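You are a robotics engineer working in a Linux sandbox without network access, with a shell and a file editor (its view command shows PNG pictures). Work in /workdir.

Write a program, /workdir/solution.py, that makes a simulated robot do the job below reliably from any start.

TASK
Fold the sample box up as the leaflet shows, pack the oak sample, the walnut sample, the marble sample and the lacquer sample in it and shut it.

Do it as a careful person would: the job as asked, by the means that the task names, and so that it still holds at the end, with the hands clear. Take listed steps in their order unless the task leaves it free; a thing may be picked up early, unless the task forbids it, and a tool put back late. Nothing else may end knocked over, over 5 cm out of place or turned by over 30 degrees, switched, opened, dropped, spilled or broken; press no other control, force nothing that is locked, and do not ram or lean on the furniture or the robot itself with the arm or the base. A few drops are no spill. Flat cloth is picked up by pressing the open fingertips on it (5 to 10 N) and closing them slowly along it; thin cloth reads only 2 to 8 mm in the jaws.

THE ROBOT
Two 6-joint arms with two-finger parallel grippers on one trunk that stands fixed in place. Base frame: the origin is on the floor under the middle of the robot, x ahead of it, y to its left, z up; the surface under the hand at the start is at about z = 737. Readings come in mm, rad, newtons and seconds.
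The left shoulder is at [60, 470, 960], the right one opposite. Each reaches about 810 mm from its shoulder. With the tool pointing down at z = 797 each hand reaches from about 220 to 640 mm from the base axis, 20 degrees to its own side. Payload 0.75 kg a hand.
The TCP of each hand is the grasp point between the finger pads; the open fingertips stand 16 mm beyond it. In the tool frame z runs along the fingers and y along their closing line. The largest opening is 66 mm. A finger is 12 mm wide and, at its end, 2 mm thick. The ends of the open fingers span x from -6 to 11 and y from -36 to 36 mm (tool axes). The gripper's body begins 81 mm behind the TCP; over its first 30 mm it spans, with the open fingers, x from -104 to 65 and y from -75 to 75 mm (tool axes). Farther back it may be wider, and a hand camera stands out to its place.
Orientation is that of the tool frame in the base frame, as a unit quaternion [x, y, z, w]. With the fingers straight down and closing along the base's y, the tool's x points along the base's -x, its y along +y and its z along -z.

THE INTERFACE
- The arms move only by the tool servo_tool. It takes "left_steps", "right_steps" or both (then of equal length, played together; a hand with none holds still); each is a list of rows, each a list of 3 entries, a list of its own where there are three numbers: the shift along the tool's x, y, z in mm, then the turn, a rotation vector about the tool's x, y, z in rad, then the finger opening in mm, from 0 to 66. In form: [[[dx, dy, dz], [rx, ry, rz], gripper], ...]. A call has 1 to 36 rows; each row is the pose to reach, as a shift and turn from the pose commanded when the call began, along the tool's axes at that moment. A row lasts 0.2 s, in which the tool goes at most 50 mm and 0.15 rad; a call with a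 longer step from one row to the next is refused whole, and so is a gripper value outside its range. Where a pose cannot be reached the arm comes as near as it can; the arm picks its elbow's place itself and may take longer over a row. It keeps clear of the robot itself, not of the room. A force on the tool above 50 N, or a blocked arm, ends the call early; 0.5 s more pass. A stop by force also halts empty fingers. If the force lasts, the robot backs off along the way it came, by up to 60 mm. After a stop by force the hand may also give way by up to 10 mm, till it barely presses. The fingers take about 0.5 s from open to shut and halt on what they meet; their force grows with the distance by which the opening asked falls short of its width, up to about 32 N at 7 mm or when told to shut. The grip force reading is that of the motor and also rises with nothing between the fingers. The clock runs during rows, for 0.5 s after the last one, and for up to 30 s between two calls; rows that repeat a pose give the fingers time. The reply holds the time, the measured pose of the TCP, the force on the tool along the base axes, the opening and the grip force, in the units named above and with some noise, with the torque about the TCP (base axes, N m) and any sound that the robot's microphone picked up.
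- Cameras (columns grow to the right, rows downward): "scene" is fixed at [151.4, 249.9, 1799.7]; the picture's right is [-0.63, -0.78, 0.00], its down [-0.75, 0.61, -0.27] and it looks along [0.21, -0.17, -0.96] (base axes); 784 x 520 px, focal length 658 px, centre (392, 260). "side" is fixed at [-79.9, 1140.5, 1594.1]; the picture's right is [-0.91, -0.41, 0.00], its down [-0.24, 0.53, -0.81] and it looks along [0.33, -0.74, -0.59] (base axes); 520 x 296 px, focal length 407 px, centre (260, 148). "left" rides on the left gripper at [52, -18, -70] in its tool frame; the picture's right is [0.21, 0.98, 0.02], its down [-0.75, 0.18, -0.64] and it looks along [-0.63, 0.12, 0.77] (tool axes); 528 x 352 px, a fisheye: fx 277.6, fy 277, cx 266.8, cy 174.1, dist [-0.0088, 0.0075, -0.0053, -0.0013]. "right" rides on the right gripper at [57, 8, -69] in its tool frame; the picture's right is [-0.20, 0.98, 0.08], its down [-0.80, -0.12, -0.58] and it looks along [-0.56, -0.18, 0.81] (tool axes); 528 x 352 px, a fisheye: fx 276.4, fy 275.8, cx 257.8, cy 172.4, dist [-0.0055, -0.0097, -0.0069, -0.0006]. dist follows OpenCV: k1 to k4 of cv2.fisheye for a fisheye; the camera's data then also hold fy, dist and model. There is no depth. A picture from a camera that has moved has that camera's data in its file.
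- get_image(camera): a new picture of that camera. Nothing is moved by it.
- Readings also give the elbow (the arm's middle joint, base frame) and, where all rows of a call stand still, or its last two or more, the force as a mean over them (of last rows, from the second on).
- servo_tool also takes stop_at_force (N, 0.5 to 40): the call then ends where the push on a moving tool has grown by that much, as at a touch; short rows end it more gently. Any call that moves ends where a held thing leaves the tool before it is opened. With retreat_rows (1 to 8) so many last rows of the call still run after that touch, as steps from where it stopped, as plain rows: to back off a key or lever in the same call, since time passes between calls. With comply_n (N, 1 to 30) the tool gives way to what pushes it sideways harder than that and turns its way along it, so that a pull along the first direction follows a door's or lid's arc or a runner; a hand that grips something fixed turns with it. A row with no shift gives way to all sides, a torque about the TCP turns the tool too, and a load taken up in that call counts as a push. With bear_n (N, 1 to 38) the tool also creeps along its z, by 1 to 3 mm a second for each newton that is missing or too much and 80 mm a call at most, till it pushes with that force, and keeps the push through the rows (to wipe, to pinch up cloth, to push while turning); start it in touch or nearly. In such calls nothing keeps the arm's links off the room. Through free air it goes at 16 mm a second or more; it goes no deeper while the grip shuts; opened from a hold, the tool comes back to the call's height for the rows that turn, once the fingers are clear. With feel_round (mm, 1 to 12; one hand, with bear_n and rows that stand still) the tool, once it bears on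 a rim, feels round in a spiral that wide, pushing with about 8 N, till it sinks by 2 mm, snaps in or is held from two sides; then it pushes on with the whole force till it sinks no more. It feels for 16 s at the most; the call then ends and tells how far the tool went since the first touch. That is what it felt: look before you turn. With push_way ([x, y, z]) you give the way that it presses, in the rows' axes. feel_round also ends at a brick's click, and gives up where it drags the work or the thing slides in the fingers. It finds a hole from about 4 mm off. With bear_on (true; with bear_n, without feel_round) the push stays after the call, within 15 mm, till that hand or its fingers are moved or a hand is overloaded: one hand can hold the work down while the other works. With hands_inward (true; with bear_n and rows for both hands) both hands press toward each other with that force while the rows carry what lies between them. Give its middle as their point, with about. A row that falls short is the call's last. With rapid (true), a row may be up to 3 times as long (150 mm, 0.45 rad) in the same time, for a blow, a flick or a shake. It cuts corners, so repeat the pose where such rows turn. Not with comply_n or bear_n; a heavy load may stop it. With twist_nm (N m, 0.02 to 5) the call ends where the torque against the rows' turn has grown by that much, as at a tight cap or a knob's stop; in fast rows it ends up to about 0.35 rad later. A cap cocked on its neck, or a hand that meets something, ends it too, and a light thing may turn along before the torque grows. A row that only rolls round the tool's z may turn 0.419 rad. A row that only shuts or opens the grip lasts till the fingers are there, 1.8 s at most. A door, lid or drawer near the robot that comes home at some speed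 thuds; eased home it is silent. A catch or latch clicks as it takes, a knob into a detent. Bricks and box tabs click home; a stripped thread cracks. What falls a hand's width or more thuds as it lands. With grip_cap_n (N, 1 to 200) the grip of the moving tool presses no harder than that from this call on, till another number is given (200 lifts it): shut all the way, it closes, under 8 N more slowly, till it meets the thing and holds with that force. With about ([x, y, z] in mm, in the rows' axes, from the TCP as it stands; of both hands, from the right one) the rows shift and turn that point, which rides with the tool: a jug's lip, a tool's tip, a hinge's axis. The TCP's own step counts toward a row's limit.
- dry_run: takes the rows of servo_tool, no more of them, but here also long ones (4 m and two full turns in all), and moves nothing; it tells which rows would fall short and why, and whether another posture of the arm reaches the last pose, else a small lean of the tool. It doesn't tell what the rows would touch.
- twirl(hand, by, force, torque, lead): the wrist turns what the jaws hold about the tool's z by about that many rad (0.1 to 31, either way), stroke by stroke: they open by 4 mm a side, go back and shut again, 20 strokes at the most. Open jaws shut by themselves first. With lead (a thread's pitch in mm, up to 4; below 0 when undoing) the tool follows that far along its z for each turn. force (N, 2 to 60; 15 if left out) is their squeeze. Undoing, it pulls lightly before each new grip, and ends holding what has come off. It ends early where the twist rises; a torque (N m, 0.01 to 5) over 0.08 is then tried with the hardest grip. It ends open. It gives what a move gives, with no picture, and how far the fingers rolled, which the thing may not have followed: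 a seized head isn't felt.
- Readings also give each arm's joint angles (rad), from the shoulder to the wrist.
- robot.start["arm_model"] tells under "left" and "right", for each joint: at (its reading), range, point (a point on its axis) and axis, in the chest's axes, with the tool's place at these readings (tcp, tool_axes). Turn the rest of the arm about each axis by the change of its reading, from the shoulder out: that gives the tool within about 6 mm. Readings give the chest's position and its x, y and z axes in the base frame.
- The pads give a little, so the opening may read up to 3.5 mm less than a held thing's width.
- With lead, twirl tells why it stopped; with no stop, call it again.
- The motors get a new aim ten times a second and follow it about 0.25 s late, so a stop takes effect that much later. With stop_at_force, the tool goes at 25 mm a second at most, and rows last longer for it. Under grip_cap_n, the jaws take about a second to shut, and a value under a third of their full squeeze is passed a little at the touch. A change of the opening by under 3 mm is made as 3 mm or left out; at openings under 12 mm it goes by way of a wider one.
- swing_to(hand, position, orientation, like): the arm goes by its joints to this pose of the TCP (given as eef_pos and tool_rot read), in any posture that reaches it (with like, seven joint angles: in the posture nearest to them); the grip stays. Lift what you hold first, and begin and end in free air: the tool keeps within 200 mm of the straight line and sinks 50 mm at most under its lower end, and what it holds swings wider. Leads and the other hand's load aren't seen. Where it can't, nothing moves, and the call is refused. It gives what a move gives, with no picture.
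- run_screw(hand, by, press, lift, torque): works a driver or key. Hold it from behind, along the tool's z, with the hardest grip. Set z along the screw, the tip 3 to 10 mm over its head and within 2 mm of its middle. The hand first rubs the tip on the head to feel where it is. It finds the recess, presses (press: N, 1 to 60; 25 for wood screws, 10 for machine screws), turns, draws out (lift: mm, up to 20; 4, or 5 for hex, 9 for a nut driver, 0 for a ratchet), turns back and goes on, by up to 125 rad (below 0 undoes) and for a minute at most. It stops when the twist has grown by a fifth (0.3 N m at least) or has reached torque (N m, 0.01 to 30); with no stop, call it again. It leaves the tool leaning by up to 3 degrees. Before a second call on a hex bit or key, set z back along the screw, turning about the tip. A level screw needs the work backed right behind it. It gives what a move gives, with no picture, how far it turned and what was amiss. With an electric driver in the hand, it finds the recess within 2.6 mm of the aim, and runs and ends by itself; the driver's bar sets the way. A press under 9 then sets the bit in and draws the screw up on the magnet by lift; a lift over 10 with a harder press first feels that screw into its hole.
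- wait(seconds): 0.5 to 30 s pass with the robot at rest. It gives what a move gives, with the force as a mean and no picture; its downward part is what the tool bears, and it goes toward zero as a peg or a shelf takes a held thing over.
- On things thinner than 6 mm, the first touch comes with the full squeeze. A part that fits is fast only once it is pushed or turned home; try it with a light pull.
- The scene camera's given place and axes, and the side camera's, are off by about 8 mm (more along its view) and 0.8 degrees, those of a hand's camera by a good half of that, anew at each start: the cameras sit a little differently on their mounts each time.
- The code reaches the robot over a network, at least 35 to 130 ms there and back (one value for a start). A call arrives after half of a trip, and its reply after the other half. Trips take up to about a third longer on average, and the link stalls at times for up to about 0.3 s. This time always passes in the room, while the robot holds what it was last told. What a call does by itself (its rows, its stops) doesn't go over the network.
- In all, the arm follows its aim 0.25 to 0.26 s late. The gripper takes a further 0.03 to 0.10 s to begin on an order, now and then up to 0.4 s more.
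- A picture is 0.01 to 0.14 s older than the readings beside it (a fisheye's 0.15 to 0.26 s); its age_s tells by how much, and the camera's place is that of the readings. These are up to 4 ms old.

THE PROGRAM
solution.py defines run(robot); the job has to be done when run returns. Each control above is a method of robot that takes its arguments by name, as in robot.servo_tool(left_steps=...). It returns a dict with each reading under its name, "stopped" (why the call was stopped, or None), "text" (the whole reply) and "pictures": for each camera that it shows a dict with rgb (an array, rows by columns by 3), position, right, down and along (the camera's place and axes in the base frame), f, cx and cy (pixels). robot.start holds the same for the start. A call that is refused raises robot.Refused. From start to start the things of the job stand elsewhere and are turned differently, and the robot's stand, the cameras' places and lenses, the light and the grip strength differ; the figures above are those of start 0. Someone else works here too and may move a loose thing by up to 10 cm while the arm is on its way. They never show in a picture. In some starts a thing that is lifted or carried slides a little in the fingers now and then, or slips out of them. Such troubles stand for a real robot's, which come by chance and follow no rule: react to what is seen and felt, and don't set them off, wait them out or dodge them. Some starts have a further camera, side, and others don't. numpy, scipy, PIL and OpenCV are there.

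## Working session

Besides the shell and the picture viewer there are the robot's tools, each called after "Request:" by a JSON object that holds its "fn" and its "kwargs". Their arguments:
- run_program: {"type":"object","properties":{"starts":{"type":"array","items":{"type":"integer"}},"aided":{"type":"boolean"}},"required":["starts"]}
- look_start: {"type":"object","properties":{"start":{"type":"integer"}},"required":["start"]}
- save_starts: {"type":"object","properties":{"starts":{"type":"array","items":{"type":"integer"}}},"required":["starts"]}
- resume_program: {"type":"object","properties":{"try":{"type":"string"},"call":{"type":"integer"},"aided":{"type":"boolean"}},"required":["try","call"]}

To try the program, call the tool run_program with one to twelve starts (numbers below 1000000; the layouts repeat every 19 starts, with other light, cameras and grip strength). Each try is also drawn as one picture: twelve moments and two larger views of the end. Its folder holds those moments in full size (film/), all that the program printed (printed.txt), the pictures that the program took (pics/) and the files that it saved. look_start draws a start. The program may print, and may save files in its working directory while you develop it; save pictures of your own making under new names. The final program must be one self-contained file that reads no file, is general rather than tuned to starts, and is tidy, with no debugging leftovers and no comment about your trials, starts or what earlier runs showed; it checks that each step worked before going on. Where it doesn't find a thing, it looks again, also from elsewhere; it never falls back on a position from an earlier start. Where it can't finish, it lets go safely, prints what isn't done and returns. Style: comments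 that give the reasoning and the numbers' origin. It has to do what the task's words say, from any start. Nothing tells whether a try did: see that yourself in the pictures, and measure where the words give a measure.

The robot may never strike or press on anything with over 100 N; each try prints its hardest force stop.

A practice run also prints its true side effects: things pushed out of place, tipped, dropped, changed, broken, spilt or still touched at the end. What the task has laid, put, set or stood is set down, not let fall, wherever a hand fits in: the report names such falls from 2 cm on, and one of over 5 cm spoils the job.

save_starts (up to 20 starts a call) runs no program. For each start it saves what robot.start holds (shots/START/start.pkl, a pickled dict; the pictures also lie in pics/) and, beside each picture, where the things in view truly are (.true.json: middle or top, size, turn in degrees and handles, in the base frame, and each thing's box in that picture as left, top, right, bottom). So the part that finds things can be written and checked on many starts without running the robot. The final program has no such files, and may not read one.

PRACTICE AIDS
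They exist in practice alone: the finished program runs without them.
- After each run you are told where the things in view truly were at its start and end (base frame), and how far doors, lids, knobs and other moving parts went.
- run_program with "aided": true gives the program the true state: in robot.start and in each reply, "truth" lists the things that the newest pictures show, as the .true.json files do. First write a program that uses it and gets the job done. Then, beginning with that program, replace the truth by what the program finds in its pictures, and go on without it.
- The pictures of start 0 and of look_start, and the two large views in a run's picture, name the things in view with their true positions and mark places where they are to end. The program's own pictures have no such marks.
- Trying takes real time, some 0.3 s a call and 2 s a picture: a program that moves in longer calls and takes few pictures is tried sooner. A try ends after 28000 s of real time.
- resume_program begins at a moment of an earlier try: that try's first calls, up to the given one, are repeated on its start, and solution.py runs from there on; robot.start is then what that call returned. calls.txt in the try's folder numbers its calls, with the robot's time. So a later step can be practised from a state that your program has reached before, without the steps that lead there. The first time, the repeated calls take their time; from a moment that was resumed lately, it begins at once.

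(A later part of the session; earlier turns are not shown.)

View /workdir/tmp/s.png

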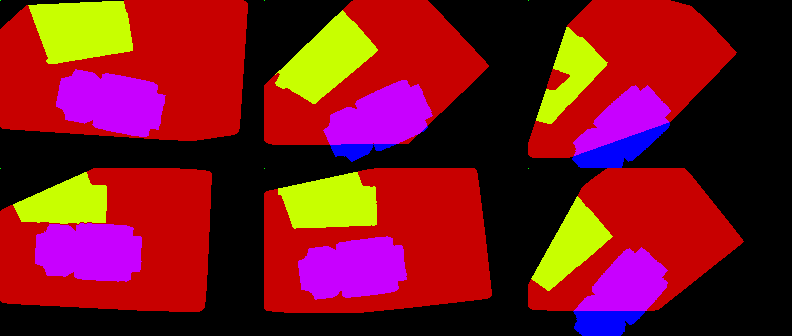

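```bash
cd /workdir && wc -l src/*.py dev/*.py && cat src/a_core.py
```

```text
   459 src/a_core.py
   353 src/b_vision.py
    85 src/c_table.py
    14 src/z_dev.py
     6 dev/build.py
    11 dev/cam.py
    20 dev/e1.py
    29 dev/e10.py
     6 dev/e11.py
     5 dev/e12.py
     5 dev/e13.py
    18 dev/e14.py
     9 dev/e15.py
    13 dev/e16.py
     9 dev/e17.py
     6 dev/e18.py
    18 dev/e19.py
    18 dev/e2.py
    18 dev/e20.py
    14 dev/e21.py
    16 dev/e22.py
     9 dev/e23.py
     2 dev/e24.py
    18 dev/e3.py
    19 dev/e4.py
    14 dev/e5.py
    17 dev/e6.py
    28 dev/e7.py
    14 dev/e8.py
    33 dev/e9.py
    25 dev/f1.py
    25 dev/kin0.py
    45 dev/lib0.py
   114 dev/lib1.py
   177 dev/lib2.py
    33 dev/load.py
     9 dev/mk.py
    27 dev/off.py
   270 dev/plan.py
    19 dev/plot.py
    24 dev/prim.py
    14 dev/sheet.py
    59 dev/vis0.py
  2127 total
"""Fold the sample box, pack the four samples in it and shut it.

The blank lies loose and its creases spring back, so it is first slid to where both
arms reach it: one hand holds it down while the other bends a panel past its place.
The hand cameras are calibrated on the flat blank, and after every step a hinged
model of the blank is fitted to their pictures to see what the step achieved.

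Lengths are in mm, forces in N, joint angles in rad and all other angles in degrees.
The box frame has its origin on the table under the middle of the box's floor, with
y toward the lid and z up.
"""
import itertools
import re
from collections import namedtuple

import cv2
import numpy as np
from scipy import ndimage
from scipy.spatial.distance import cdist
from scipy.spatial.transform import Rotation


class Setback(Exception):
    """A step did not go as planned; it may be tried again after a new look."""


class GiveUp(Exception):
    """The job cannot be finished."""


# ---------------------------------------------------------------- geometry

UP = np.array([0.0, 0.0, 1.0])

# A pose of a hand: the point midway between its fingertips, its axes, its opening.
Pose = namedtuple("Pose", "p R width")


def vec(*values):
    return np.array(values, float)


def norm(v):
    return np.linalg.norm(v, axis=-1)


def cos_sin(angle):
    return vec(np.cos(np.radians(angle)), np.sin(np.radians(angle)))


def bearing(v):
    return np.degrees(np.arctan2(v[1], v[0]))


def wrap(angle):
    return (angle + 180) % 360 - 180


def about(axis, radians):
    """Rotation about the coordinate axis 0, 1 or 2."""
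    j, k = (axis + 1) % 3, (axis + 2) % 3
    R = np.eye(3)
    R[j, j] = R[k, k] = np.cos(radians)
    R[k, j] = np.sin(radians)
    R[j, k] = -R[k, j]
    return R


def rot_x(angle):
    return about(0, np.radians(angle))


def rot_y(angle):
    return about(1, np.radians(angle))


def rot_z(angle):
    return about(2, np.radians(angle))


def from_rotvec(v):
    return cv2.Rodrigues(np.asarray(v, float))[0]


def to_rotvec(R):
    return Rotation.from_matrix(R).as_rotvec()


def tipped(toward, angle):
    """Rotation that tips the vertical over by `angle` toward a bearing."""
    return rot_z(toward) @ rot_y(angle) @ rot_z(-toward)


def hand_axes(closing, lean=0, tilt=0, flip=1):
    """Axes of a hand that points down and closes along the bearing `closing`.

    `tilt` tips the hand's body away from that bearing, `lean` tips it sideways
    (both fingertips stay level), and `flip` = -1 turns it half round.
    """
    down = np.array([[0, flip, 0], [flip, 0, 0], [0, 0, -1.0]])
    return rot_z(closing) @ rot_y(-tilt) @ rot_x(-lean) @ down


def shifted(pose, shift):
    return pose._replace(p=pose.p + shift)


def opened(pose, width):
    return pose._replace(width=width)


def between(start, poses, step, turn):
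    """The poses with others filled in, at most `step` mm and `turn` rad apart."""
    filled = []
    for end in poses:
        swing = to_rotvec(start.R.T @ end.R)
        count = int(np.ceil(max(norm(end.p - start.p) / step, norm(swing) / turn, 1)))
        for part in np.arange(1, count + 1) / count:
            filled.append(Pose(start.p + (end.p - start.p) * part,
                               start.R @ from_rotvec(swing * part), end.width))
        start = end
    return filled


# ---------------------------------------------------------------- one arm

# Link lengths, the kink of the upper arm and the joint ranges, from the arm model.
UPPER_ARM, FOREARM, WRIST_TO_TIP, KINK = 305.85, 300.0, 215.7, 0.19595
JOINT_LOW = vec(-3.054, -1.815, 0.035, -3.054, -1.8326, -3.054)
JOINT_HIGH = vec(3.054, 1.2217, 3.107, 3.054, 2.199, 3.054)
TCP_TO_TIP, OPEN = 16.0, 66.0
# How the soft joints lag their command, identified from commands and readings:
# stiffness (N m/rad), sag per N m of gravity, and the dead band of friction (rad).
STIFFNESS = vec(200, 300, 400, 75, 100, 30)
SAG = vec(0, -0.0028, -0.0018, -0.0135, -0.0026, 0)
DEAD_BAND = vec(0.0022, 0.0077, 0.0072, 0.0005, 0.003, 0.0007)
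DEAD_BAND_PER_LOAD = vec(0, 0.0015, 0, 0, 0, 0)
# Balls that cover the hand, measured in pictures of it: tool x, tool y (a finger's
# from its pad), height above the fingertips, radius.
FINGER_BALLS = [(0, 2, 5, 6), (0, 5, 20, 12), (0, 10, 45, 19), (0, 12, 75, 26)]
BODY_BALLS = ([(0, y, 107, 27) for y in (-54, -20, 20, 54)]
              + [(0, 0, height, 40) for height in (145, 185, 216)]
              + [(58, 0, 97, 25), (-55, 0, 135, 33), (-80, 0, 135, 33)])


class Arm:
    """Kinematics of one arm, and what has to be commanded to get it somewhere.

    `q` are true joint angles: the readings plus the calibrated `offset`.
    """

    def __init__(self, name, reply):
        self.name = name
        self.side = 1 if name == "left" else -1
        self.signs = vec(-self.side, 1, 1, -self.side, 1, -self.side)
        self.shoulder = vec(60, 470 * self.side, reply["chest position"][2])
        # Calibration: joint offsets, shift of the shoulder, error of the camera mount.
        self.offset, self.shift, self.mount = np.zeros(6), np.zeros(3), np.zeros(6)
        self.push = np.zeros(3)  # force that the fingertips are to exert
        self.read(reply)
        self.start_over(min(self.width, OPEN))

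    def read(self, reply):
        # The position is read more finely than the joints, so it refines them.
        q = np.delete(reply[self.name + "_joint angles"], 2)
        R = self.forward(q)[1]
        tip = reply[self.name + "_eef_pos"] + R[:, 2] * TCP_TO_TIP + self.shift
        self.reading = self.inverse(tip, R, q)
        self.width = reply[self.name + "_width"]

    @property
    def q(self):
        return self.reading + self.offset

    @property
    def pose(self):
        return Pose(*self.forward(self.q), self.width)

    def stopped(self):
        """After a stop the robot commands the place where the arm is, sag included."""
        self.command = self.reading + self.lead(self.q, 0)
        self.command_known = False

    def start_over(self, width):
        """Take the place where the arm is as its goal."""
        self.stopped()
        self.goal_q, self.goal = self.q, opened(self.pose, width)
        self.heading, self.trim = np.zeros(6), np.zeros(6)

    def chain(self, q):
        """Shoulder, elbow, wrist, the tool's axes and the six joint axes."""
        a = q * self.signs
        waist = about(2, a[0])
        fore = waist @ about(1, a[1] + a[2] - np.pi / 2)
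        rolled = fore @ about(0, a[3])
        R = (rolled @ about(1, a[4]) @ about(0, a[5]))[:, ::-1] * [-1, 1, 1]
        shoulder = self.shoulder + self.shift
        elbow = shoulder + waist @ about(1, a[1] + KINK)[:, 2] * UPPER_ARM
        axes = vec(waist[:, 2], waist[:, 1], waist[:, 1], fore[:, 0], rolled[:, 1], R[:, 2])
        return shoulder, elbow, elbow + fore[:, 0] * FOREARM, R, axes * self.signs[:, None]

    def forward(self, q):
        wrist, R = self.chain(q)[2:4]
        return wrist + R[:, 2] * WRIST_TO_TIP, R

    def inverse(self, p, R, near):
        """Joint angles for a pose: of the two wrist postures, the one nearer `near`."""
        wrist = p - R[:, 2] * WRIST_TO_TIP - self.shoulder - self.shift
        a, b = UPPER_ARM, FOREARM
        span = np.clip(norm(wrist), 20, a + b - 1e-3)
        upper = (np.arctan2(norm(wrist[:2]), wrist[2])
                 - np.arccos((a * a + span * span - b * b) / (2 * a * span)))
        bend = np.pi - np.arccos((a * a + b * b - span * span) / (2 * a * b))
        waist = np.arctan2(wrist[1], wrist[0])
        fore = about(2, waist) @ about(1, upper + bend - np.pi / 2)
        M = fore.T @ (R * [-1, 1, 1])[:, ::-1]
        postures = []
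        for k in (1, -1):
            q = self.signs * vec(waist, upper - KINK, bend + KINK,
                                 np.arctan2(k * M[1, 0], -k * M[2, 0]),
                                 k * np.arccos(np.clip(M[0, 0], -1, 1)),
                                 np.arctan2(k * M[0, 1], k * M[0, 2]))
            postures.append(near + (q - near + np.pi) % (2 * np.pi) - np.pi)
        return min(postures, key=lambda q: abs(q - near).sum())

    def posture(self, pose):
        """Joint angles for a pose, with the forearm not rolled much past a quarter turn."""
        q = self.inverse(pose.p, pose.R, vec(0.8, 0.8, 1, 0, 0.3, 0))
        other = q * [1, 1, 1, 1, -1, 1] - np.sign(q) * [0, 0, 0, np.pi, 0, np.pi]
        return min(q, other, key=lambda q: abs(q[3]) + 0.66 * (q[4] < 0))

    def lead(self, q, heading):
        """How far the command must lie ahead of q, for joints going by `heading`."""
        shoulder, elbow, wrist, R, axes = self.chain(q)
        pivots = vec(shoulder, shoulder, elbow, wrist, wrist, wrist)
        load = np.zeros(6)
        for mass, middle, carriers in ((0.8, 0.3 * shoulder + 0.7 * elbow, 2),
                                       (0.85, 0.3 * elbow + 0.7 * wrist, 3),
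                                       (0.9, wrist + R[:, 2] * 90, 5)):
            lever = middle - pivots
            torque = (axes[:, 1] * lever[:, 0] - axes[:, 0] * lever[:, 1]) * mass * 9.81e-3
            load[:carriers] += torque[:carriers]
        return load * SAG + heading * (DEAD_BAND + abs(load) * DEAD_BAND_PER_LOAD)

    def command_for(self, q):
        """The command that brings the joints to q while the tips exert `push`."""
        shoulder, elbow, wrist, R, axes = self.chain(q)
        levers = (wrist + R[:, 2] * WRIST_TO_TIP
                  - vec(shoulder, shoulder, elbow, wrist, wrist, wrist))
        give = np.cross(axes, levers) @ self.push / 1000 / STIFFNESS
        return q - self.offset + self.lead(q, self.heading) + self.trim + give

    def tcp(self, command):
        """The TCP's pose for a command, as the robot itself reckons it."""
        p, R = self.forward(command)
        return p - self.shift - R[:, 2] * TCP_TO_TIP, R

    def balls(self, q, width):
        """Rows of x, y, z, radius that cover the hand and the forearm."""
        _, elbow, wrist, R, _ = self.chain(q)
        hand = vec(*[(x, k * (width / 2 + y), height, radius)
                     for x, y, height, radius in FINGER_BALLS for k in (1, -1)], *BODY_BALLS)
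        hand[:, 2] = WRIST_TO_TIP - hand[:, 2]
        hand[:, :3] = wrist + hand[:, :3] @ R.T
        forearm = np.full((6, 4), 40.0)
        forearm[:, :3] = wrist + np.outer(np.arange(1, 7) / 6, elbow - wrist)
        return np.vstack([hand, forearm])

    def drawn_in(self, pose):
        """The pose, drawn toward the shoulder if the wrist would be out of reach."""
        wrist = pose.p - pose.R[:, 2] * WRIST_TO_TIP - self.shoulder
        reach = np.sqrt(592 ** 2 - wrist[2] ** 2) - 0.15 * max(wrist[2], 0)
        return shifted(pose, -wrist * [1, 1, 0] * max(0, 1 - reach / norm(wrist[:2])))


def gap(balls, others):
    """The least distance between two sets of balls."""
    if not len(others):
        return np.inf
    return (cdist(balls[:, :3], others[:, :3]) - balls[:, 3:] - others[:, 3]).min()


# ---------------------------------------------------------------- moving both arms

# The platform that carries the arms overhangs the table: front edge, underside, top.
PLATFORM_X, PLATFORM_LOW, PLATFORM_HIGH = 192.0, 773.0, 833.0

# A checked way for one arm. `margin` is the room to spare, in mm or their like.
Way = namedtuple("Way", "arm option poses q balls margin cost")


class Rig:
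    """Plans and sends the motions of the two arms."""

    def __init__(self, robot):
        self.robot = robot
        self.left, self.right = self.arms = [Arm(name, robot.start) for name in ("left", "right")]
        self.obstacles = np.zeros((0, 4))  # balls round what stands on the table
        self.clicks = 0

    def other(self, arm):
        return self.right if arm is self.left else self.left

    def call(self, control, **arguments):
        try:
            reply = getattr(self.robot, control)(**arguments)
        except self.robot.Refused as refusal:
            raise Setback(f"{control} was refused: {refusal}") from None
        if control != "get_image":
            for arm in self.arms:
                arm.read(reply)
        self.clicks += reply["text"].count("click")
        DEV.reply(control, reply)  # DEV
        return reply

    def wait(self, seconds):
        self.call("wait", seconds=seconds)

    def move(self, arm, poses, step=25, turn=0.1, dwell=0, touching=False, **options):
        """Go through the poses in straight lines, then stay for `dwell` rows.

        In free air, what the arm falls short by is trimmed off its next commands.
        """
        poses = between(arm.goal, poses, step, turn)
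        free = not (touching or arm.push.any())
        q, moved_from, rows = arm.goal_q, (arm.q if free else arm.goal_q.copy()), []
        for pose in poses + poses[-1:] * dwell:
            q = arm.inverse(pose.p, pose.R, q)
            if (np.any(q - arm.offset < JOINT_LOW + 0.02) or np.any(q - arm.offset > JOINT_HIGH - 0.02)
                    or norm(arm.forward(q)[0] - pose.p) > 1):
                raise Setback(f"the {arm.name} arm does not reach {pose.p.round()}")
            moving = abs(q - moved_from) > 0.0015
            arm.heading[moving] = np.sign(q - moved_from)[moving]
            moved_from[moving] = q[moving]
            rows.append((arm.command_for(q), float(np.clip(pose.width, 0, OPEN))))
        arm.goal_q, arm.goal = q, poses[-1]
        self.send(arm, rows, 42 if free else 12, options)
        if free:
            arm.trim += 0.7 * np.clip(q - arm.q, -0.01, 0.01)

    def send(self, arm, rows, longest, options):
        """Send joint commands as servo rows, each within the limits for a row."""
        while rows:
            split, last = [], arm.command
            for command, width in rows:
                (p0, R0), (p1, R1) = arm.tcp(last), arm.tcp(command)
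                count = int(np.ceil(max(norm(p1 - p0) / longest, norm(to_rotvec(R0.T @ R1)) / 0.135,
                                        abs(command - last).max() / 0.16, 1) - 1e-3))
                split += [(last + (command - last) * k / count, width) for k in range(1, count + 1)]
                last = command
            p0, R0 = arm.tcp(arm.command)
            steps = []
            for command, width in split[:36]:
                p, R = arm.tcp(command)
                steps.append([(R0.T @ (p - p0)).tolist(), to_rotvec(R0.T @ R).tolist(), width])
            reply = self.call("servo_tool", **{arm.name + "_steps": steps}, **options)
            arm.command, rows = command, split[36:]
            if "held thing left" in reply["text"]:
                # Card that slides in the jaws ends a call too; callers check the opening.
                arm.stopped()
                row = re.search(r"in row (\d+)", reply["text"])
                rows = split[(int(row.group(1)) if row else len(steps)) - 1:]
            elif reply["stopped"] or "out of reach" in reply["text"]:
                arm.start_over(width)
                raise Setback(f"the {arm.name} arm was stopped: {reply['stopped'] or 'out of reach'}")

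    def settle(self, arm):
        """In free air, close in on the goal until it is met to about a millimetre."""
        for _ in range(3):
            if norm(arm.pose.p - arm.goal.p) > 1.2:
                self.move(arm, [arm.goal])

    def pin_command(self, arm):
        """Rows count from the last command, which only swing_to sets outright."""
        if not arm.command_known:
            arm.trim[:] = 0
            command = arm.command_for(arm.goal_q)
            p, R = arm.tcp(command)
            self.call("swing_to", hand=arm.name, position=p.tolist(),
                      orientation=Rotation.from_matrix(R).as_quat().tolist(),
                      like=np.insert(command, 2, 0).tolist())
            arm.command, arm.command_known = command, True

    def room(self, balls):
        """Distance of balls from the platform and the obstacles."""
        x, _, z, radius = balls.T
        beyond = np.maximum([x - PLATFORM_X, np.maximum(z - PLATFORM_HIGH, PLATFORM_LOW - z)], 0)
        return min((np.hypot(*beyond) - radius).min(), gap(balls, self.obstacles))

    def ways(self, arm, make, options, cost=lambda *option: 0):
        """The options for which the arm can go through the poses `make(*option)`."""
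        found = []
        for option in options:
            poses = make(*option)
            q = first = arm.posture(poses[0])
            margin, balls = np.inf, []
            for pose in poses:
                last, q = q, arm.inverse(pose.p, pose.R, q)
                # Keep off the joints' ends, the stretched elbow and the straight wrist.
                margin = min(margin, 200 * (min(*(q - JOINT_LOW), *(JOINT_HIGH - q)) - 0.05),
                             200 * (q[2] - 0.4), 200 * (abs(q[4]) - 0.15),
                             40 * (1.2 - abs(q[3] - last[3])))
                if margin < 0:
                    break
                balls.append(arm.balls(q, pose.width))
            else:
                balls = np.vstack(balls)
                # The balls are about 10 mm larger than what they cover.
                margin = min(margin, self.room(balls) + 10)
                if margin > 0:
                    found.append(Way(arm, option, poses, first, balls, margin, cost(*option)))
        return found

    def clearance(self, way):
        """The way's margin, with the other arm where it now is."""
        other = self.other(way.arm)
        return min(way.margin, gap(way.balls, other.balls(other.q, other.width)) + 10)

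    @staticmethod
    def merit(way, margin):
        """Room counts up to 25 mm; beyond, what is cheap and needs little turning wins."""
        return min(margin, 25) - way.cost - 0.5 * abs(way.q - way.arm.goal_q)[3:].sum()

    def best(self, ways, purpose):
        if not ways:
            raise Setback(f"no hand reaches to {purpose}")
        way = max(ways, key=lambda way: self.merit(way, self.clearance(way)))
        DEV.log("plan", purpose, way.arm.name, way.option, round(way.margin), round(self.clearance(way)))  # DEV
        return way

    def travel(self, arm, pose, near, avoid):
        """Go to a pose by the joints, as directly as the things to `avoid` allow."""
        other = self.other(arm)
        avoid = np.vstack([avoid, other.balls(other.q, other.width)])
        end = arm.inverse(pose.p, pose.R, near)
        lowest = min(arm.goal.p[2], pose.p[2])

        def raised(pose, q, rise, aside):
            pose = arm.drawn_in(shifted(pose, vec(0, aside * arm.side, rise)))
            return arm.inverse(pose.p, pose.R, q)

        routes = []
        for rise, aside in ((0, 0), (50, 0), (120, 0), (50, 100), (150, 150)):
            knots = [arm.goal_q, end]
            if rise:
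                knots[1:1] = [raised(arm.goal, arm.goal_q, rise, aside), raised(pose, end, rise, aside)]
            route = np.vstack([np.linspace(a, b, int(abs(b - a).max() / 0.09) + 2)[1:]
                               for a, b in zip(knots, knots[1:])])
            poses = [Pose(*arm.forward(q), pose.width) for q in route]
            balls = np.vstack([arm.balls(q, max(pose.width, arm.width)) for q in route])
            dip = lowest - min(step.p[2] for step in poses)
            routes.append((min(self.room(balls), gap(balls, avoid), 25 - dip, 15) - 0.02 * rise, poses))
            if routes[-1][0] > 11:
                break
        room, poses = max(routes, key=lambda route: route[0])
        if room < 5: DEV.log("tight travel", arm.name, [round(r[0]) for r in routes])  # DEV
        if room < -15:
            raise Setback(f"the {arm.name} arm finds no free way")
        self.move(arm, poses, step=40, turn=0.13, dwell=1)
```

```bash
cd /workdir && cat src/b_vision.py
```

```text
# ---------------------------------------------------------------- pictures

def sample_at(image, uv, outside=0):
    """The image's values at pixel places of the shape (rows, columns, 2)."""
    return cv2.remap(image, uv.astype(np.float32), None, cv2.INTER_LINEAR,
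                     borderMode=cv2.BORDER_CONSTANT, borderValue=outside)


class View:
    """A picture, the place of its camera, and which pixels the robot itself hides."""

    def __init__(self, picture, rig, arm=None):
        self.arm = arm
        self.rgb = np.asarray(picture["rgb"])
        self.focal = vec(picture["f"], picture.get("fy", picture["f"]))
        self.centre = vec(picture["cx"], picture["cy"]) - 0.5  # to pixel middles
        self.fisheye = list(picture["dist"]) if picture.get("model") == "fisheye" else None
        self.p = vec(*picture["position"])
        self.R = from_rotvec(to_rotvec(vec(picture["right"], picture["down"], picture["along"]).T))
        self.robot_balls = np.vstack([other.balls(other.q, other.width)
                                      for other in rig.arms if other is not arm])
        if arm:
            self.reading, self.width = arm.reading, arm.width
            tip, R = arm.forward(arm.reading)
            self.on_tool = R.T @ (self.p - tip + arm.shift), R.T @ self.R
        self.locate()
        self.develop()

    def locate(self):
        """Place a hand's camera by the arm's calibration."""
        if self.arm:
            tip, R = self.arm.forward(self.reading + self.arm.offset)
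            self.p = tip + R @ (self.on_tool[0] + self.arm.mount[:3])
            self.R = R @ from_rotvec(self.arm.mount[3:]) @ self.on_tool[1]

    def develop(self):
        """Colour ratios, which shadows hardly change, and the mask of hidden pixels."""
        smooth = cv2.GaussianBlur(self.rgb.astype(np.float32), (0, 0), 0.7)
        logs = np.log(smooth + 6)
        self.light = logs.mean(axis=2)
        self.tint = logs[..., ::2] - logs[..., 1:2]  # red and blue against green
        self.red_less_blue = smooth[..., 0] - smooth[..., 2]
        rows, columns = self.light.shape
        pixels = np.dstack(np.meshgrid(np.arange(0.5, columns, 2), np.arange(0.5, rows, 2)))
        rays = self.rays(pixels)
        to_balls = self.robot_balls[:, :3] - self.p
        tangent = np.sqrt(np.maximum(norm(to_balls) ** 2 - (self.robot_balls[:, 3] + 6) ** 2, 0))
        hidden = (rays @ to_balls.T > tangent).any(axis=2)
        for level in (PLATFORM_LOW, PLATFORM_HIGH):
            x = self.p[0] + rays[..., 0] * (level - self.p[2]) / np.minimum(rays[..., 2], -1e-3)
            hidden |= (x < PLATFORM_X + 6) & (self.p[2] > level)
        if self.fisheye:
            hidden |= norm((pixels - self.centre) / self.focal) > 1.05  # the lens's dark rim
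        self.hidden = cv2.resize(hidden.astype(np.float32), (columns, rows))
        if self.arm:
            self.hide_fingers()

    def hide_fingers(self):
        tip, R = self.arm.forward(self.reading + self.arm.offset)
        for k in (1, -1):
            rings = []
            for height in np.r_[-4, 0:100:6]:
                across = np.interp(height, [0, 55, 70, 95], [6, 22, 31, 25]) + 4
                thick = np.interp(height, [0, 45, 70], [2, 20, 25]) + 4
                ring = vec(*[(x, k * (self.width / 2 + y), -height)
                             for x in (-across, 0, across) for y in (-3, thick / 2, thick)])
                rings.append(self.project(tip + ring @ R.T))
            for pair in zip(rings, rings[1:]):
                cv2.fillConvexPoly(self.hidden, cv2.convexHull(np.vstack(pair).astype(np.int32)), 1)

    def stretch(self, angle):
        """The fisheye's distortion factor at an angle off its axis."""
        return np.polyval([*self.fisheye[::-1], 1], np.minimum(angle, 1.3) ** 2)

    def lens(self, points):
        if self.fisheye:
            off_axis = np.hypot(points[..., 0], points[..., 1]) + 1e-9
            angle = np.arctan2(off_axis, points[..., 2])
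            scale = angle * self.stretch(angle) / off_axis
        else:
            scale = 1 / np.maximum(points[..., 2], 1)
        return self.centre + self.focal * points[..., :2] * scale[..., None]

    def project(self, points):
        return self.lens((points - self.p) @ self.R)

    def rays(self, uv):
        flat = (uv - self.centre) / self.focal
        size = norm(flat)[..., None] + 1e-9
        angle = size / self.stretch(size / self.stretch(size)) if self.fisheye else np.arctan(size)
        return np.concatenate([flat / size * np.sin(angle), np.cos(angle)], -1) @ self.R.T

    def seen_at(self, image, points):
        uv = self.project(points)
        return sample_at(image, uv)[sample_at(self.hidden, uv, 1) == 0]

    def learn_colours(self, on_table, on_card=None):
        """Take the table's tint from the bluest of some places, the card's from others.

        `warmth` is then 0 on the table, 1 on card and about 0.4 on grey things.
        """
        red_less_blue = np.float32([1, -1])
        tints, lights = (self.seen_at(image, on_table) for image in (self.tint, self.light))
        if len(tints) < 100:
            self.hidden[:], tints, lights = 1, self.tint[0], self.light[0]
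        blue = tints @ red_less_blue < np.percentile(tints @ red_less_blue, 6) + 0.15
        tint = np.median(tints[blue], axis=0)
        self.colour = np.dstack([self.tint, self.light - np.percentile(lights[blue], 85)])
        # Things differ from the table in tint or, like white marble, are far lighter.
        unlike = np.maximum(norm(self.tint - tint) / max(0.55 * norm(tint), 0.09),
                            self.colour[..., 2] / 0.25)
        self.thing = np.float32(np.interp(unlike, [0.75, 1.25], [-1, 1]))
        warmth = (self.tint - tint) @ red_less_blue
        card = [] if on_card is None else self.seen_at(warmth, on_card)
        self.warmth = warmth / (max(float(np.percentile(card, 60)), 0.4) if len(card) > 20 else 0.65)
        self.card = np.float32(np.interp(self.warmth, [0.15, 0.35, 0.55, 0.8], [-1, 0, 0, 1])
                               * (self.hidden == 0))


# ---------------------------------------------------------------- the blank

# The blank as measured in calibrated pictures of it. Each panel has the panel it
# hangs on, the bearing in which it leaves its crease, the crease's distance from the
# origin along that bearing, and its outline in the flat blank.
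Panel = namedtuple("Panel", "parent outward crease outline")
CARD = 3.0  # thickness; the creases lie halfway through it


def mirrored(half):
    return half + [(-x, y) for x, y in half[::-1]]


def cut_panels():
    panels = {
        "floor": Panel(None, 0, 0, mirrored([(91.5, -86.5), (91.5, 86.5)])),
        "front wall": Panel("floor", -90, 86.5, mirrored([(91.5, -134.6), (91.5, -86.5)])),
        "wall top": Panel("front wall", -90, 134.6, mirrored([(88.5, -141.5), (88.5, -134.6)])),
        "inner wall": Panel("wall top", -90, 141.5, mirrored(
            [(32, -188), (35, -191), (65, -191), (68, -188), (86, -188), (88.5, -141.5)])),
        "back wall": Panel("floor", 90, 86.5, mirrored([(91.5, 86.5), (91.5, 134.5)])),
        "lid": Panel("back wall", 90, 134.5, mirrored([(88.5, 134.5), (88.5, 297)])),
        "flap": Panel("lid", 90, 297, mirrored([(82.3, 297), (70.5, 336.5)])),
    }
    pairs = {
        "side": Panel("floor", 0, 91.5, [(91.5, -83), (139.5, -83), (139.5, 83), (91.5, 83)]),
        "front ear": Panel("side", -90, 83, [(93.5, -143.7), (127, -143.7), (137.5, -123),
                                             (137.5, -83), (93.5, -83)]),
        "back ear": Panel("side", 90, 83, [(93.5, 83), (137.5, 83), (137.5, 120),
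                                           (127, 137.7), (93.5, 137.7)]),
        "wing": Panel("lid", 0, 87, [(87, 140), (97, 143), (106, 151), (115, 162),
                                     (127, 182), (127, 275), (87, 290)]),
    }
    for name, (parent, outward, crease, outline) in pairs.items():
        for which in ("right ", "left "):
            panels[which + name] = Panel(which + parent if parent in pairs else parent,
                                         outward, crease, outline)
            outward, outline = wrap(180 - outward), [(-x, y) for x, y in outline[::-1]]
    return panels


def rim_points():
    """Points about 5 mm apart round every panel, their outward normals, their panels."""
    points, normals, owners = [], [], []
    for index, panel in enumerate(PANELS.values()):
        corners = np.array([(x, y, CARD / 2) for x, y in panel.outline])
        for a, b in zip(corners, np.roll(corners, -1, axis=0)):
            for point in np.linspace(a, b, int(norm(b - a) / 5) + 1, endpoint=False):
                points.append(point)
                normals.append(np.cross(b - a, UP) / norm(b - a) * (norm(point - a) > 0))
                owners.append(index)
    return np.array(points), np.array(normals), np.array(owners)


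PANELS = cut_panels()
RIM, RIM_NORMAL, RIM_OWNER = rim_points()


class Blank:
    """Where the blank lies and how far each crease is folded."""

    def __init__(self, place, yaw):
        self.place, self.yaw = np.array(place, float), yaw
        self.angle = dict.fromkeys(PANELS, 0.0)

    def to_base(self, points):
        return np.asarray(points, float) @ rot_z(self.yaw).T + self.place

    def to_box(self, points):
        return (points - self.place) @ rot_z(self.yaw)

    def frames(self):
        """For each panel the turn and shift from the flat blank to the base frame."""
        frames = {None: (rot_z(self.yaw), self.place)}
        for name, panel in PANELS.items():
            R, shift = frames[panel.parent]
            if self.angle[name]:
                fold = tipped(panel.outward, -self.angle[name])
                crease = vec(*cos_sin(panel.outward) * panel.crease, CARD / 2)
                R, shift = R @ fold, shift + R @ (crease - fold @ crease)
            frames[name] = R, shift
        return frames

    def rim(self):
        """The panels' rim points, their outward normals and the normals of their faces."""
        frames = self.frames()
        R, shift = (np.array([frames[name][k] for name in PANELS])[RIM_OWNER] for k in (0, 1))
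        return (np.einsum("nij,nj->ni", R, RIM) + shift,
                np.einsum("nij,nj->ni", R, RIM_NORMAL), R[:, :, 2])


def filled(outlines, shape):
    """Mask of the panels, given their rim points' places in a picture or a map."""
    mask = np.zeros(shape, np.uint8)
    corners = np.round(np.clip(outlines, -3000, 3000) * 8).astype(np.int32)
    for index in range(len(PANELS)):
        cv2.fillPoly(mask, [corners[RIM_OWNER == index]], 1, shift=3)
    return mask


# Rim points found in a picture: which ones, on which face, where, and the edge's normal.
Edges = namedtuple("Edges", "index face uv normal sought")


def find_edges(view, blank, search):
    """Steps from card to table within `search` pixels of the model's silhouette."""
    points, outward, faces = blank.rim()
    uv = view.project(points)
    along = view.project(points + np.cross(faces, outward)) - uv
    normal = along[:, ::-1] * [1, -1] / (norm(along)[:, None] + 1e-9)
    normal *= np.sign(((view.project(points + outward) - uv) * normal).sum(1))[:, None]
    # Of the card's two faces, the one that lies farther out makes the silhouette.
    to_face = view.project(points + faces * CARD / 2) - uv
    face = np.sign((to_face * normal).sum(1))[:, None]
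    covered = filled(uv, view.light.shape).astype(np.float32)
    uv = uv + face * to_face

    def across(steps):
        return uv[:, None] + normal[:, None] * np.asarray(steps)[:, None]

    sought = ((sample_at(covered, across([2.5, 4, 6])).max(1) < 0.3) & outward.any(1)
              & (sample_at(view.hidden, across([-4, 0, 4]), 1).max(1) == 0))
    steps = np.arange(-search - 4, search + 4.1, 0.5)
    warmth, level = sample_at(view.warmth, across(steps)), sample_at(view.red_less_blue, across(steps))
    seen = sample_at(view.hidden, across(steps), 1) == 0
    is_step = seen[:, :-16] & seen[:, 16:] & (warmth[:, :-16] > 0.65) & (warmth[:, 16:] < 0.33)
    drop = level[:, 6:-10] - level[:, 10:-6]
    peak = (drop * is_step * (1 - 0.3 * abs(steps[8:-8]) / search)).argmax(1)
    rows = np.arange(len(peak))
    index = np.flatnonzero(sought & is_step[rows, peak] & (drop[rows, peak] > 4)
                           & (peak > 0) & (peak < drop.shape[1] - 1))
    a, b, c = (drop[index, peak[index] + k] for k in (-1, 0, 1))
    offset = steps[8:-8][peak[index]] + 0.5 * np.clip(0.5 * (a - c) / np.minimum(a - 2 * b + c, -1e-6), -1, 1)
    return Edges(index, face[index], uv[index] + normal[index] * offset[:, None], normal[index], sought.sum())


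def fit(sightings, apply, spread, searches):
    """Fit blanks to their silhouettes; `sightings` are pairs of a view and a blank.

    `apply(x)` changes blanks or calibrations by x, which is expected to be of the size
    `spread`. Returns the numbers of rim points that match and that should be seen,
    and the uncertainty that is left of x.
    """
    def misses(x):
        apply(x * spread)
        rims = {blank: blank.rim() for blank in {blank for _, blank in sightings}}
        out = []
        for (view, blank), edges in zip(sightings, found):
            points, _, faces = rims[blank]
            uv = view.project(points[edges.index] + faces[edges.index] * edges.face * CARD / 2)
            out.append(((uv - edges.uv) * edges.normal).sum(1))
        return np.concatenate(out)

    x, unit = np.zeros(len(spread)), np.eye(len(spread))
    for search in searches:
        found = [find_edges(view, blank, search) for view, blank in sightings]
        miss = misses(x)
        slopes = np.array([misses(x + 1e-3 * step) - miss for step in unit]).T / 1e-3
        for tolerance in vec(0.6, 0.3, 0.15) * search:
            # Neighbouring points share their errors, so each counts as if 1.5 px off.
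            weights = 1 / (1 + (miss / tolerance) ** 2) / max(1.5, tolerance) ** 2
            information = slopes.T * weights @ slopes + unit
            x -= np.linalg.solve(information, slopes.T @ (weights * miss) + x)
            miss = misses(x)
    DEV.fit = dict(found=found, miss=miss)  # DEV
    return ((abs(miss) < 1.2).sum(), sum(edges.sought for edges in found),
            np.sqrt(np.diag(np.linalg.inv(information))) * spread)


class Grid:
    """Square cells over a part of the table; rows go along x and columns along y."""

    def __init__(self, low, high, cell):
        self.low, self.cell = vec(*low), cell
        self.xy = np.dstack(np.meshgrid(*(np.arange(a, b, cell) for a, b in zip(low, high)), indexing="ij"))
        self.shape = self.xy.shape[:2]

    def at_height(self, z):
        return np.dstack([self.xy, np.full(self.shape, z)])

    def uv(self, points):
        return ((points[..., :2] - self.low) / self.cell)[..., ::-1]


# All that the hands can reach and what stands just beyond it.
WORK_AREA = Grid((60, -560), (900, 760), 5)


def search_blank(views, blank):
    """Put the blank where its footprint best matches the views, wherever that is."""
    grid, size = WORK_AREA, 70
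    evidence = sum(sample_at(view.card, view.project(grid.at_height(blank.place[2] + CARD))) for view in views)
    evidence = np.pad(np.tanh(evidence), size)
    rim, best = blank.to_box(blank.rim()[0]), -np.inf
    for yaw in range(-180, 180, 4):
        inside = filled((rim @ rot_z(yaw).T)[:, 1::-1] / grid.cell + size, (2 * size + 1,) * 2)
        ring = cv2.dilate(inside, np.ones((11, 11))) - inside
        # A tan floor looks like card as well, so the table round the blank counts more.
        score = cv2.matchTemplate(evidence, np.float32(inside - 2.5 * ring), cv2.TM_CCORR)
        if score.max() > best:
            best, blank.yaw = score.max(), yaw
            blank.place[:2] = grid.xy[np.unravel_index(score.argmax(), score.shape)]


def calibrate(rig, sightings, searches):
    """Fit the flat blank's places, the table's height and both arms' errors at once."""
    blanks = list({id(blank): blank for _, blank in sightings}.values())
    places = [(blank.place.copy(), blank.yaw) for blank in blanks]
    # The hands lie 2 to 6 degrees and the cameras some millimetres off their readings.
    arm_spread = [0.02, 0.008, 0.008, 0.05, 0.02, 0.05] + [1] * 3 + [3.5] * 3 + [0.007] * 3
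    errors = np.concatenate([np.r_[arm.offset, arm.shift, arm.mount] for arm in rig.arms])

    def apply(x):
        for arm, values in zip(rig.arms, (errors + x[:30]).reshape(2, 15)):
            arm.offset, arm.shift, arm.mount = np.split(values, [6, 9])
        for blank, (place, yaw), change in zip(blanks, places, x[31:].reshape(-1, 3)):
            blank.place, blank.yaw = place + vec(*change[:2], x[30]), yaw + change[2]
        for view, _ in sightings:
            view.locate()

    return fit(sightings, apply, vec(*arm_spread * 2, 8, *[30, 30, 6] * len(blanks)), searches)


def place_fixed_camera(view, blank):
    """Correct a fixed camera's place, which is given 8 mm and 0.8 degrees off."""
    p, R = view.p, view.R

    def apply(x):
        view.p, view.R = p + x[:3], from_rotvec(x[3:]) @ R

    matched, sought, _ = fit([(view, blank)], apply, vec(8, 8, 8, 0.014, 0.014, 0.014), (24, 12, 6, 3))
    return matched > max(40, 0.6 * sought)
```

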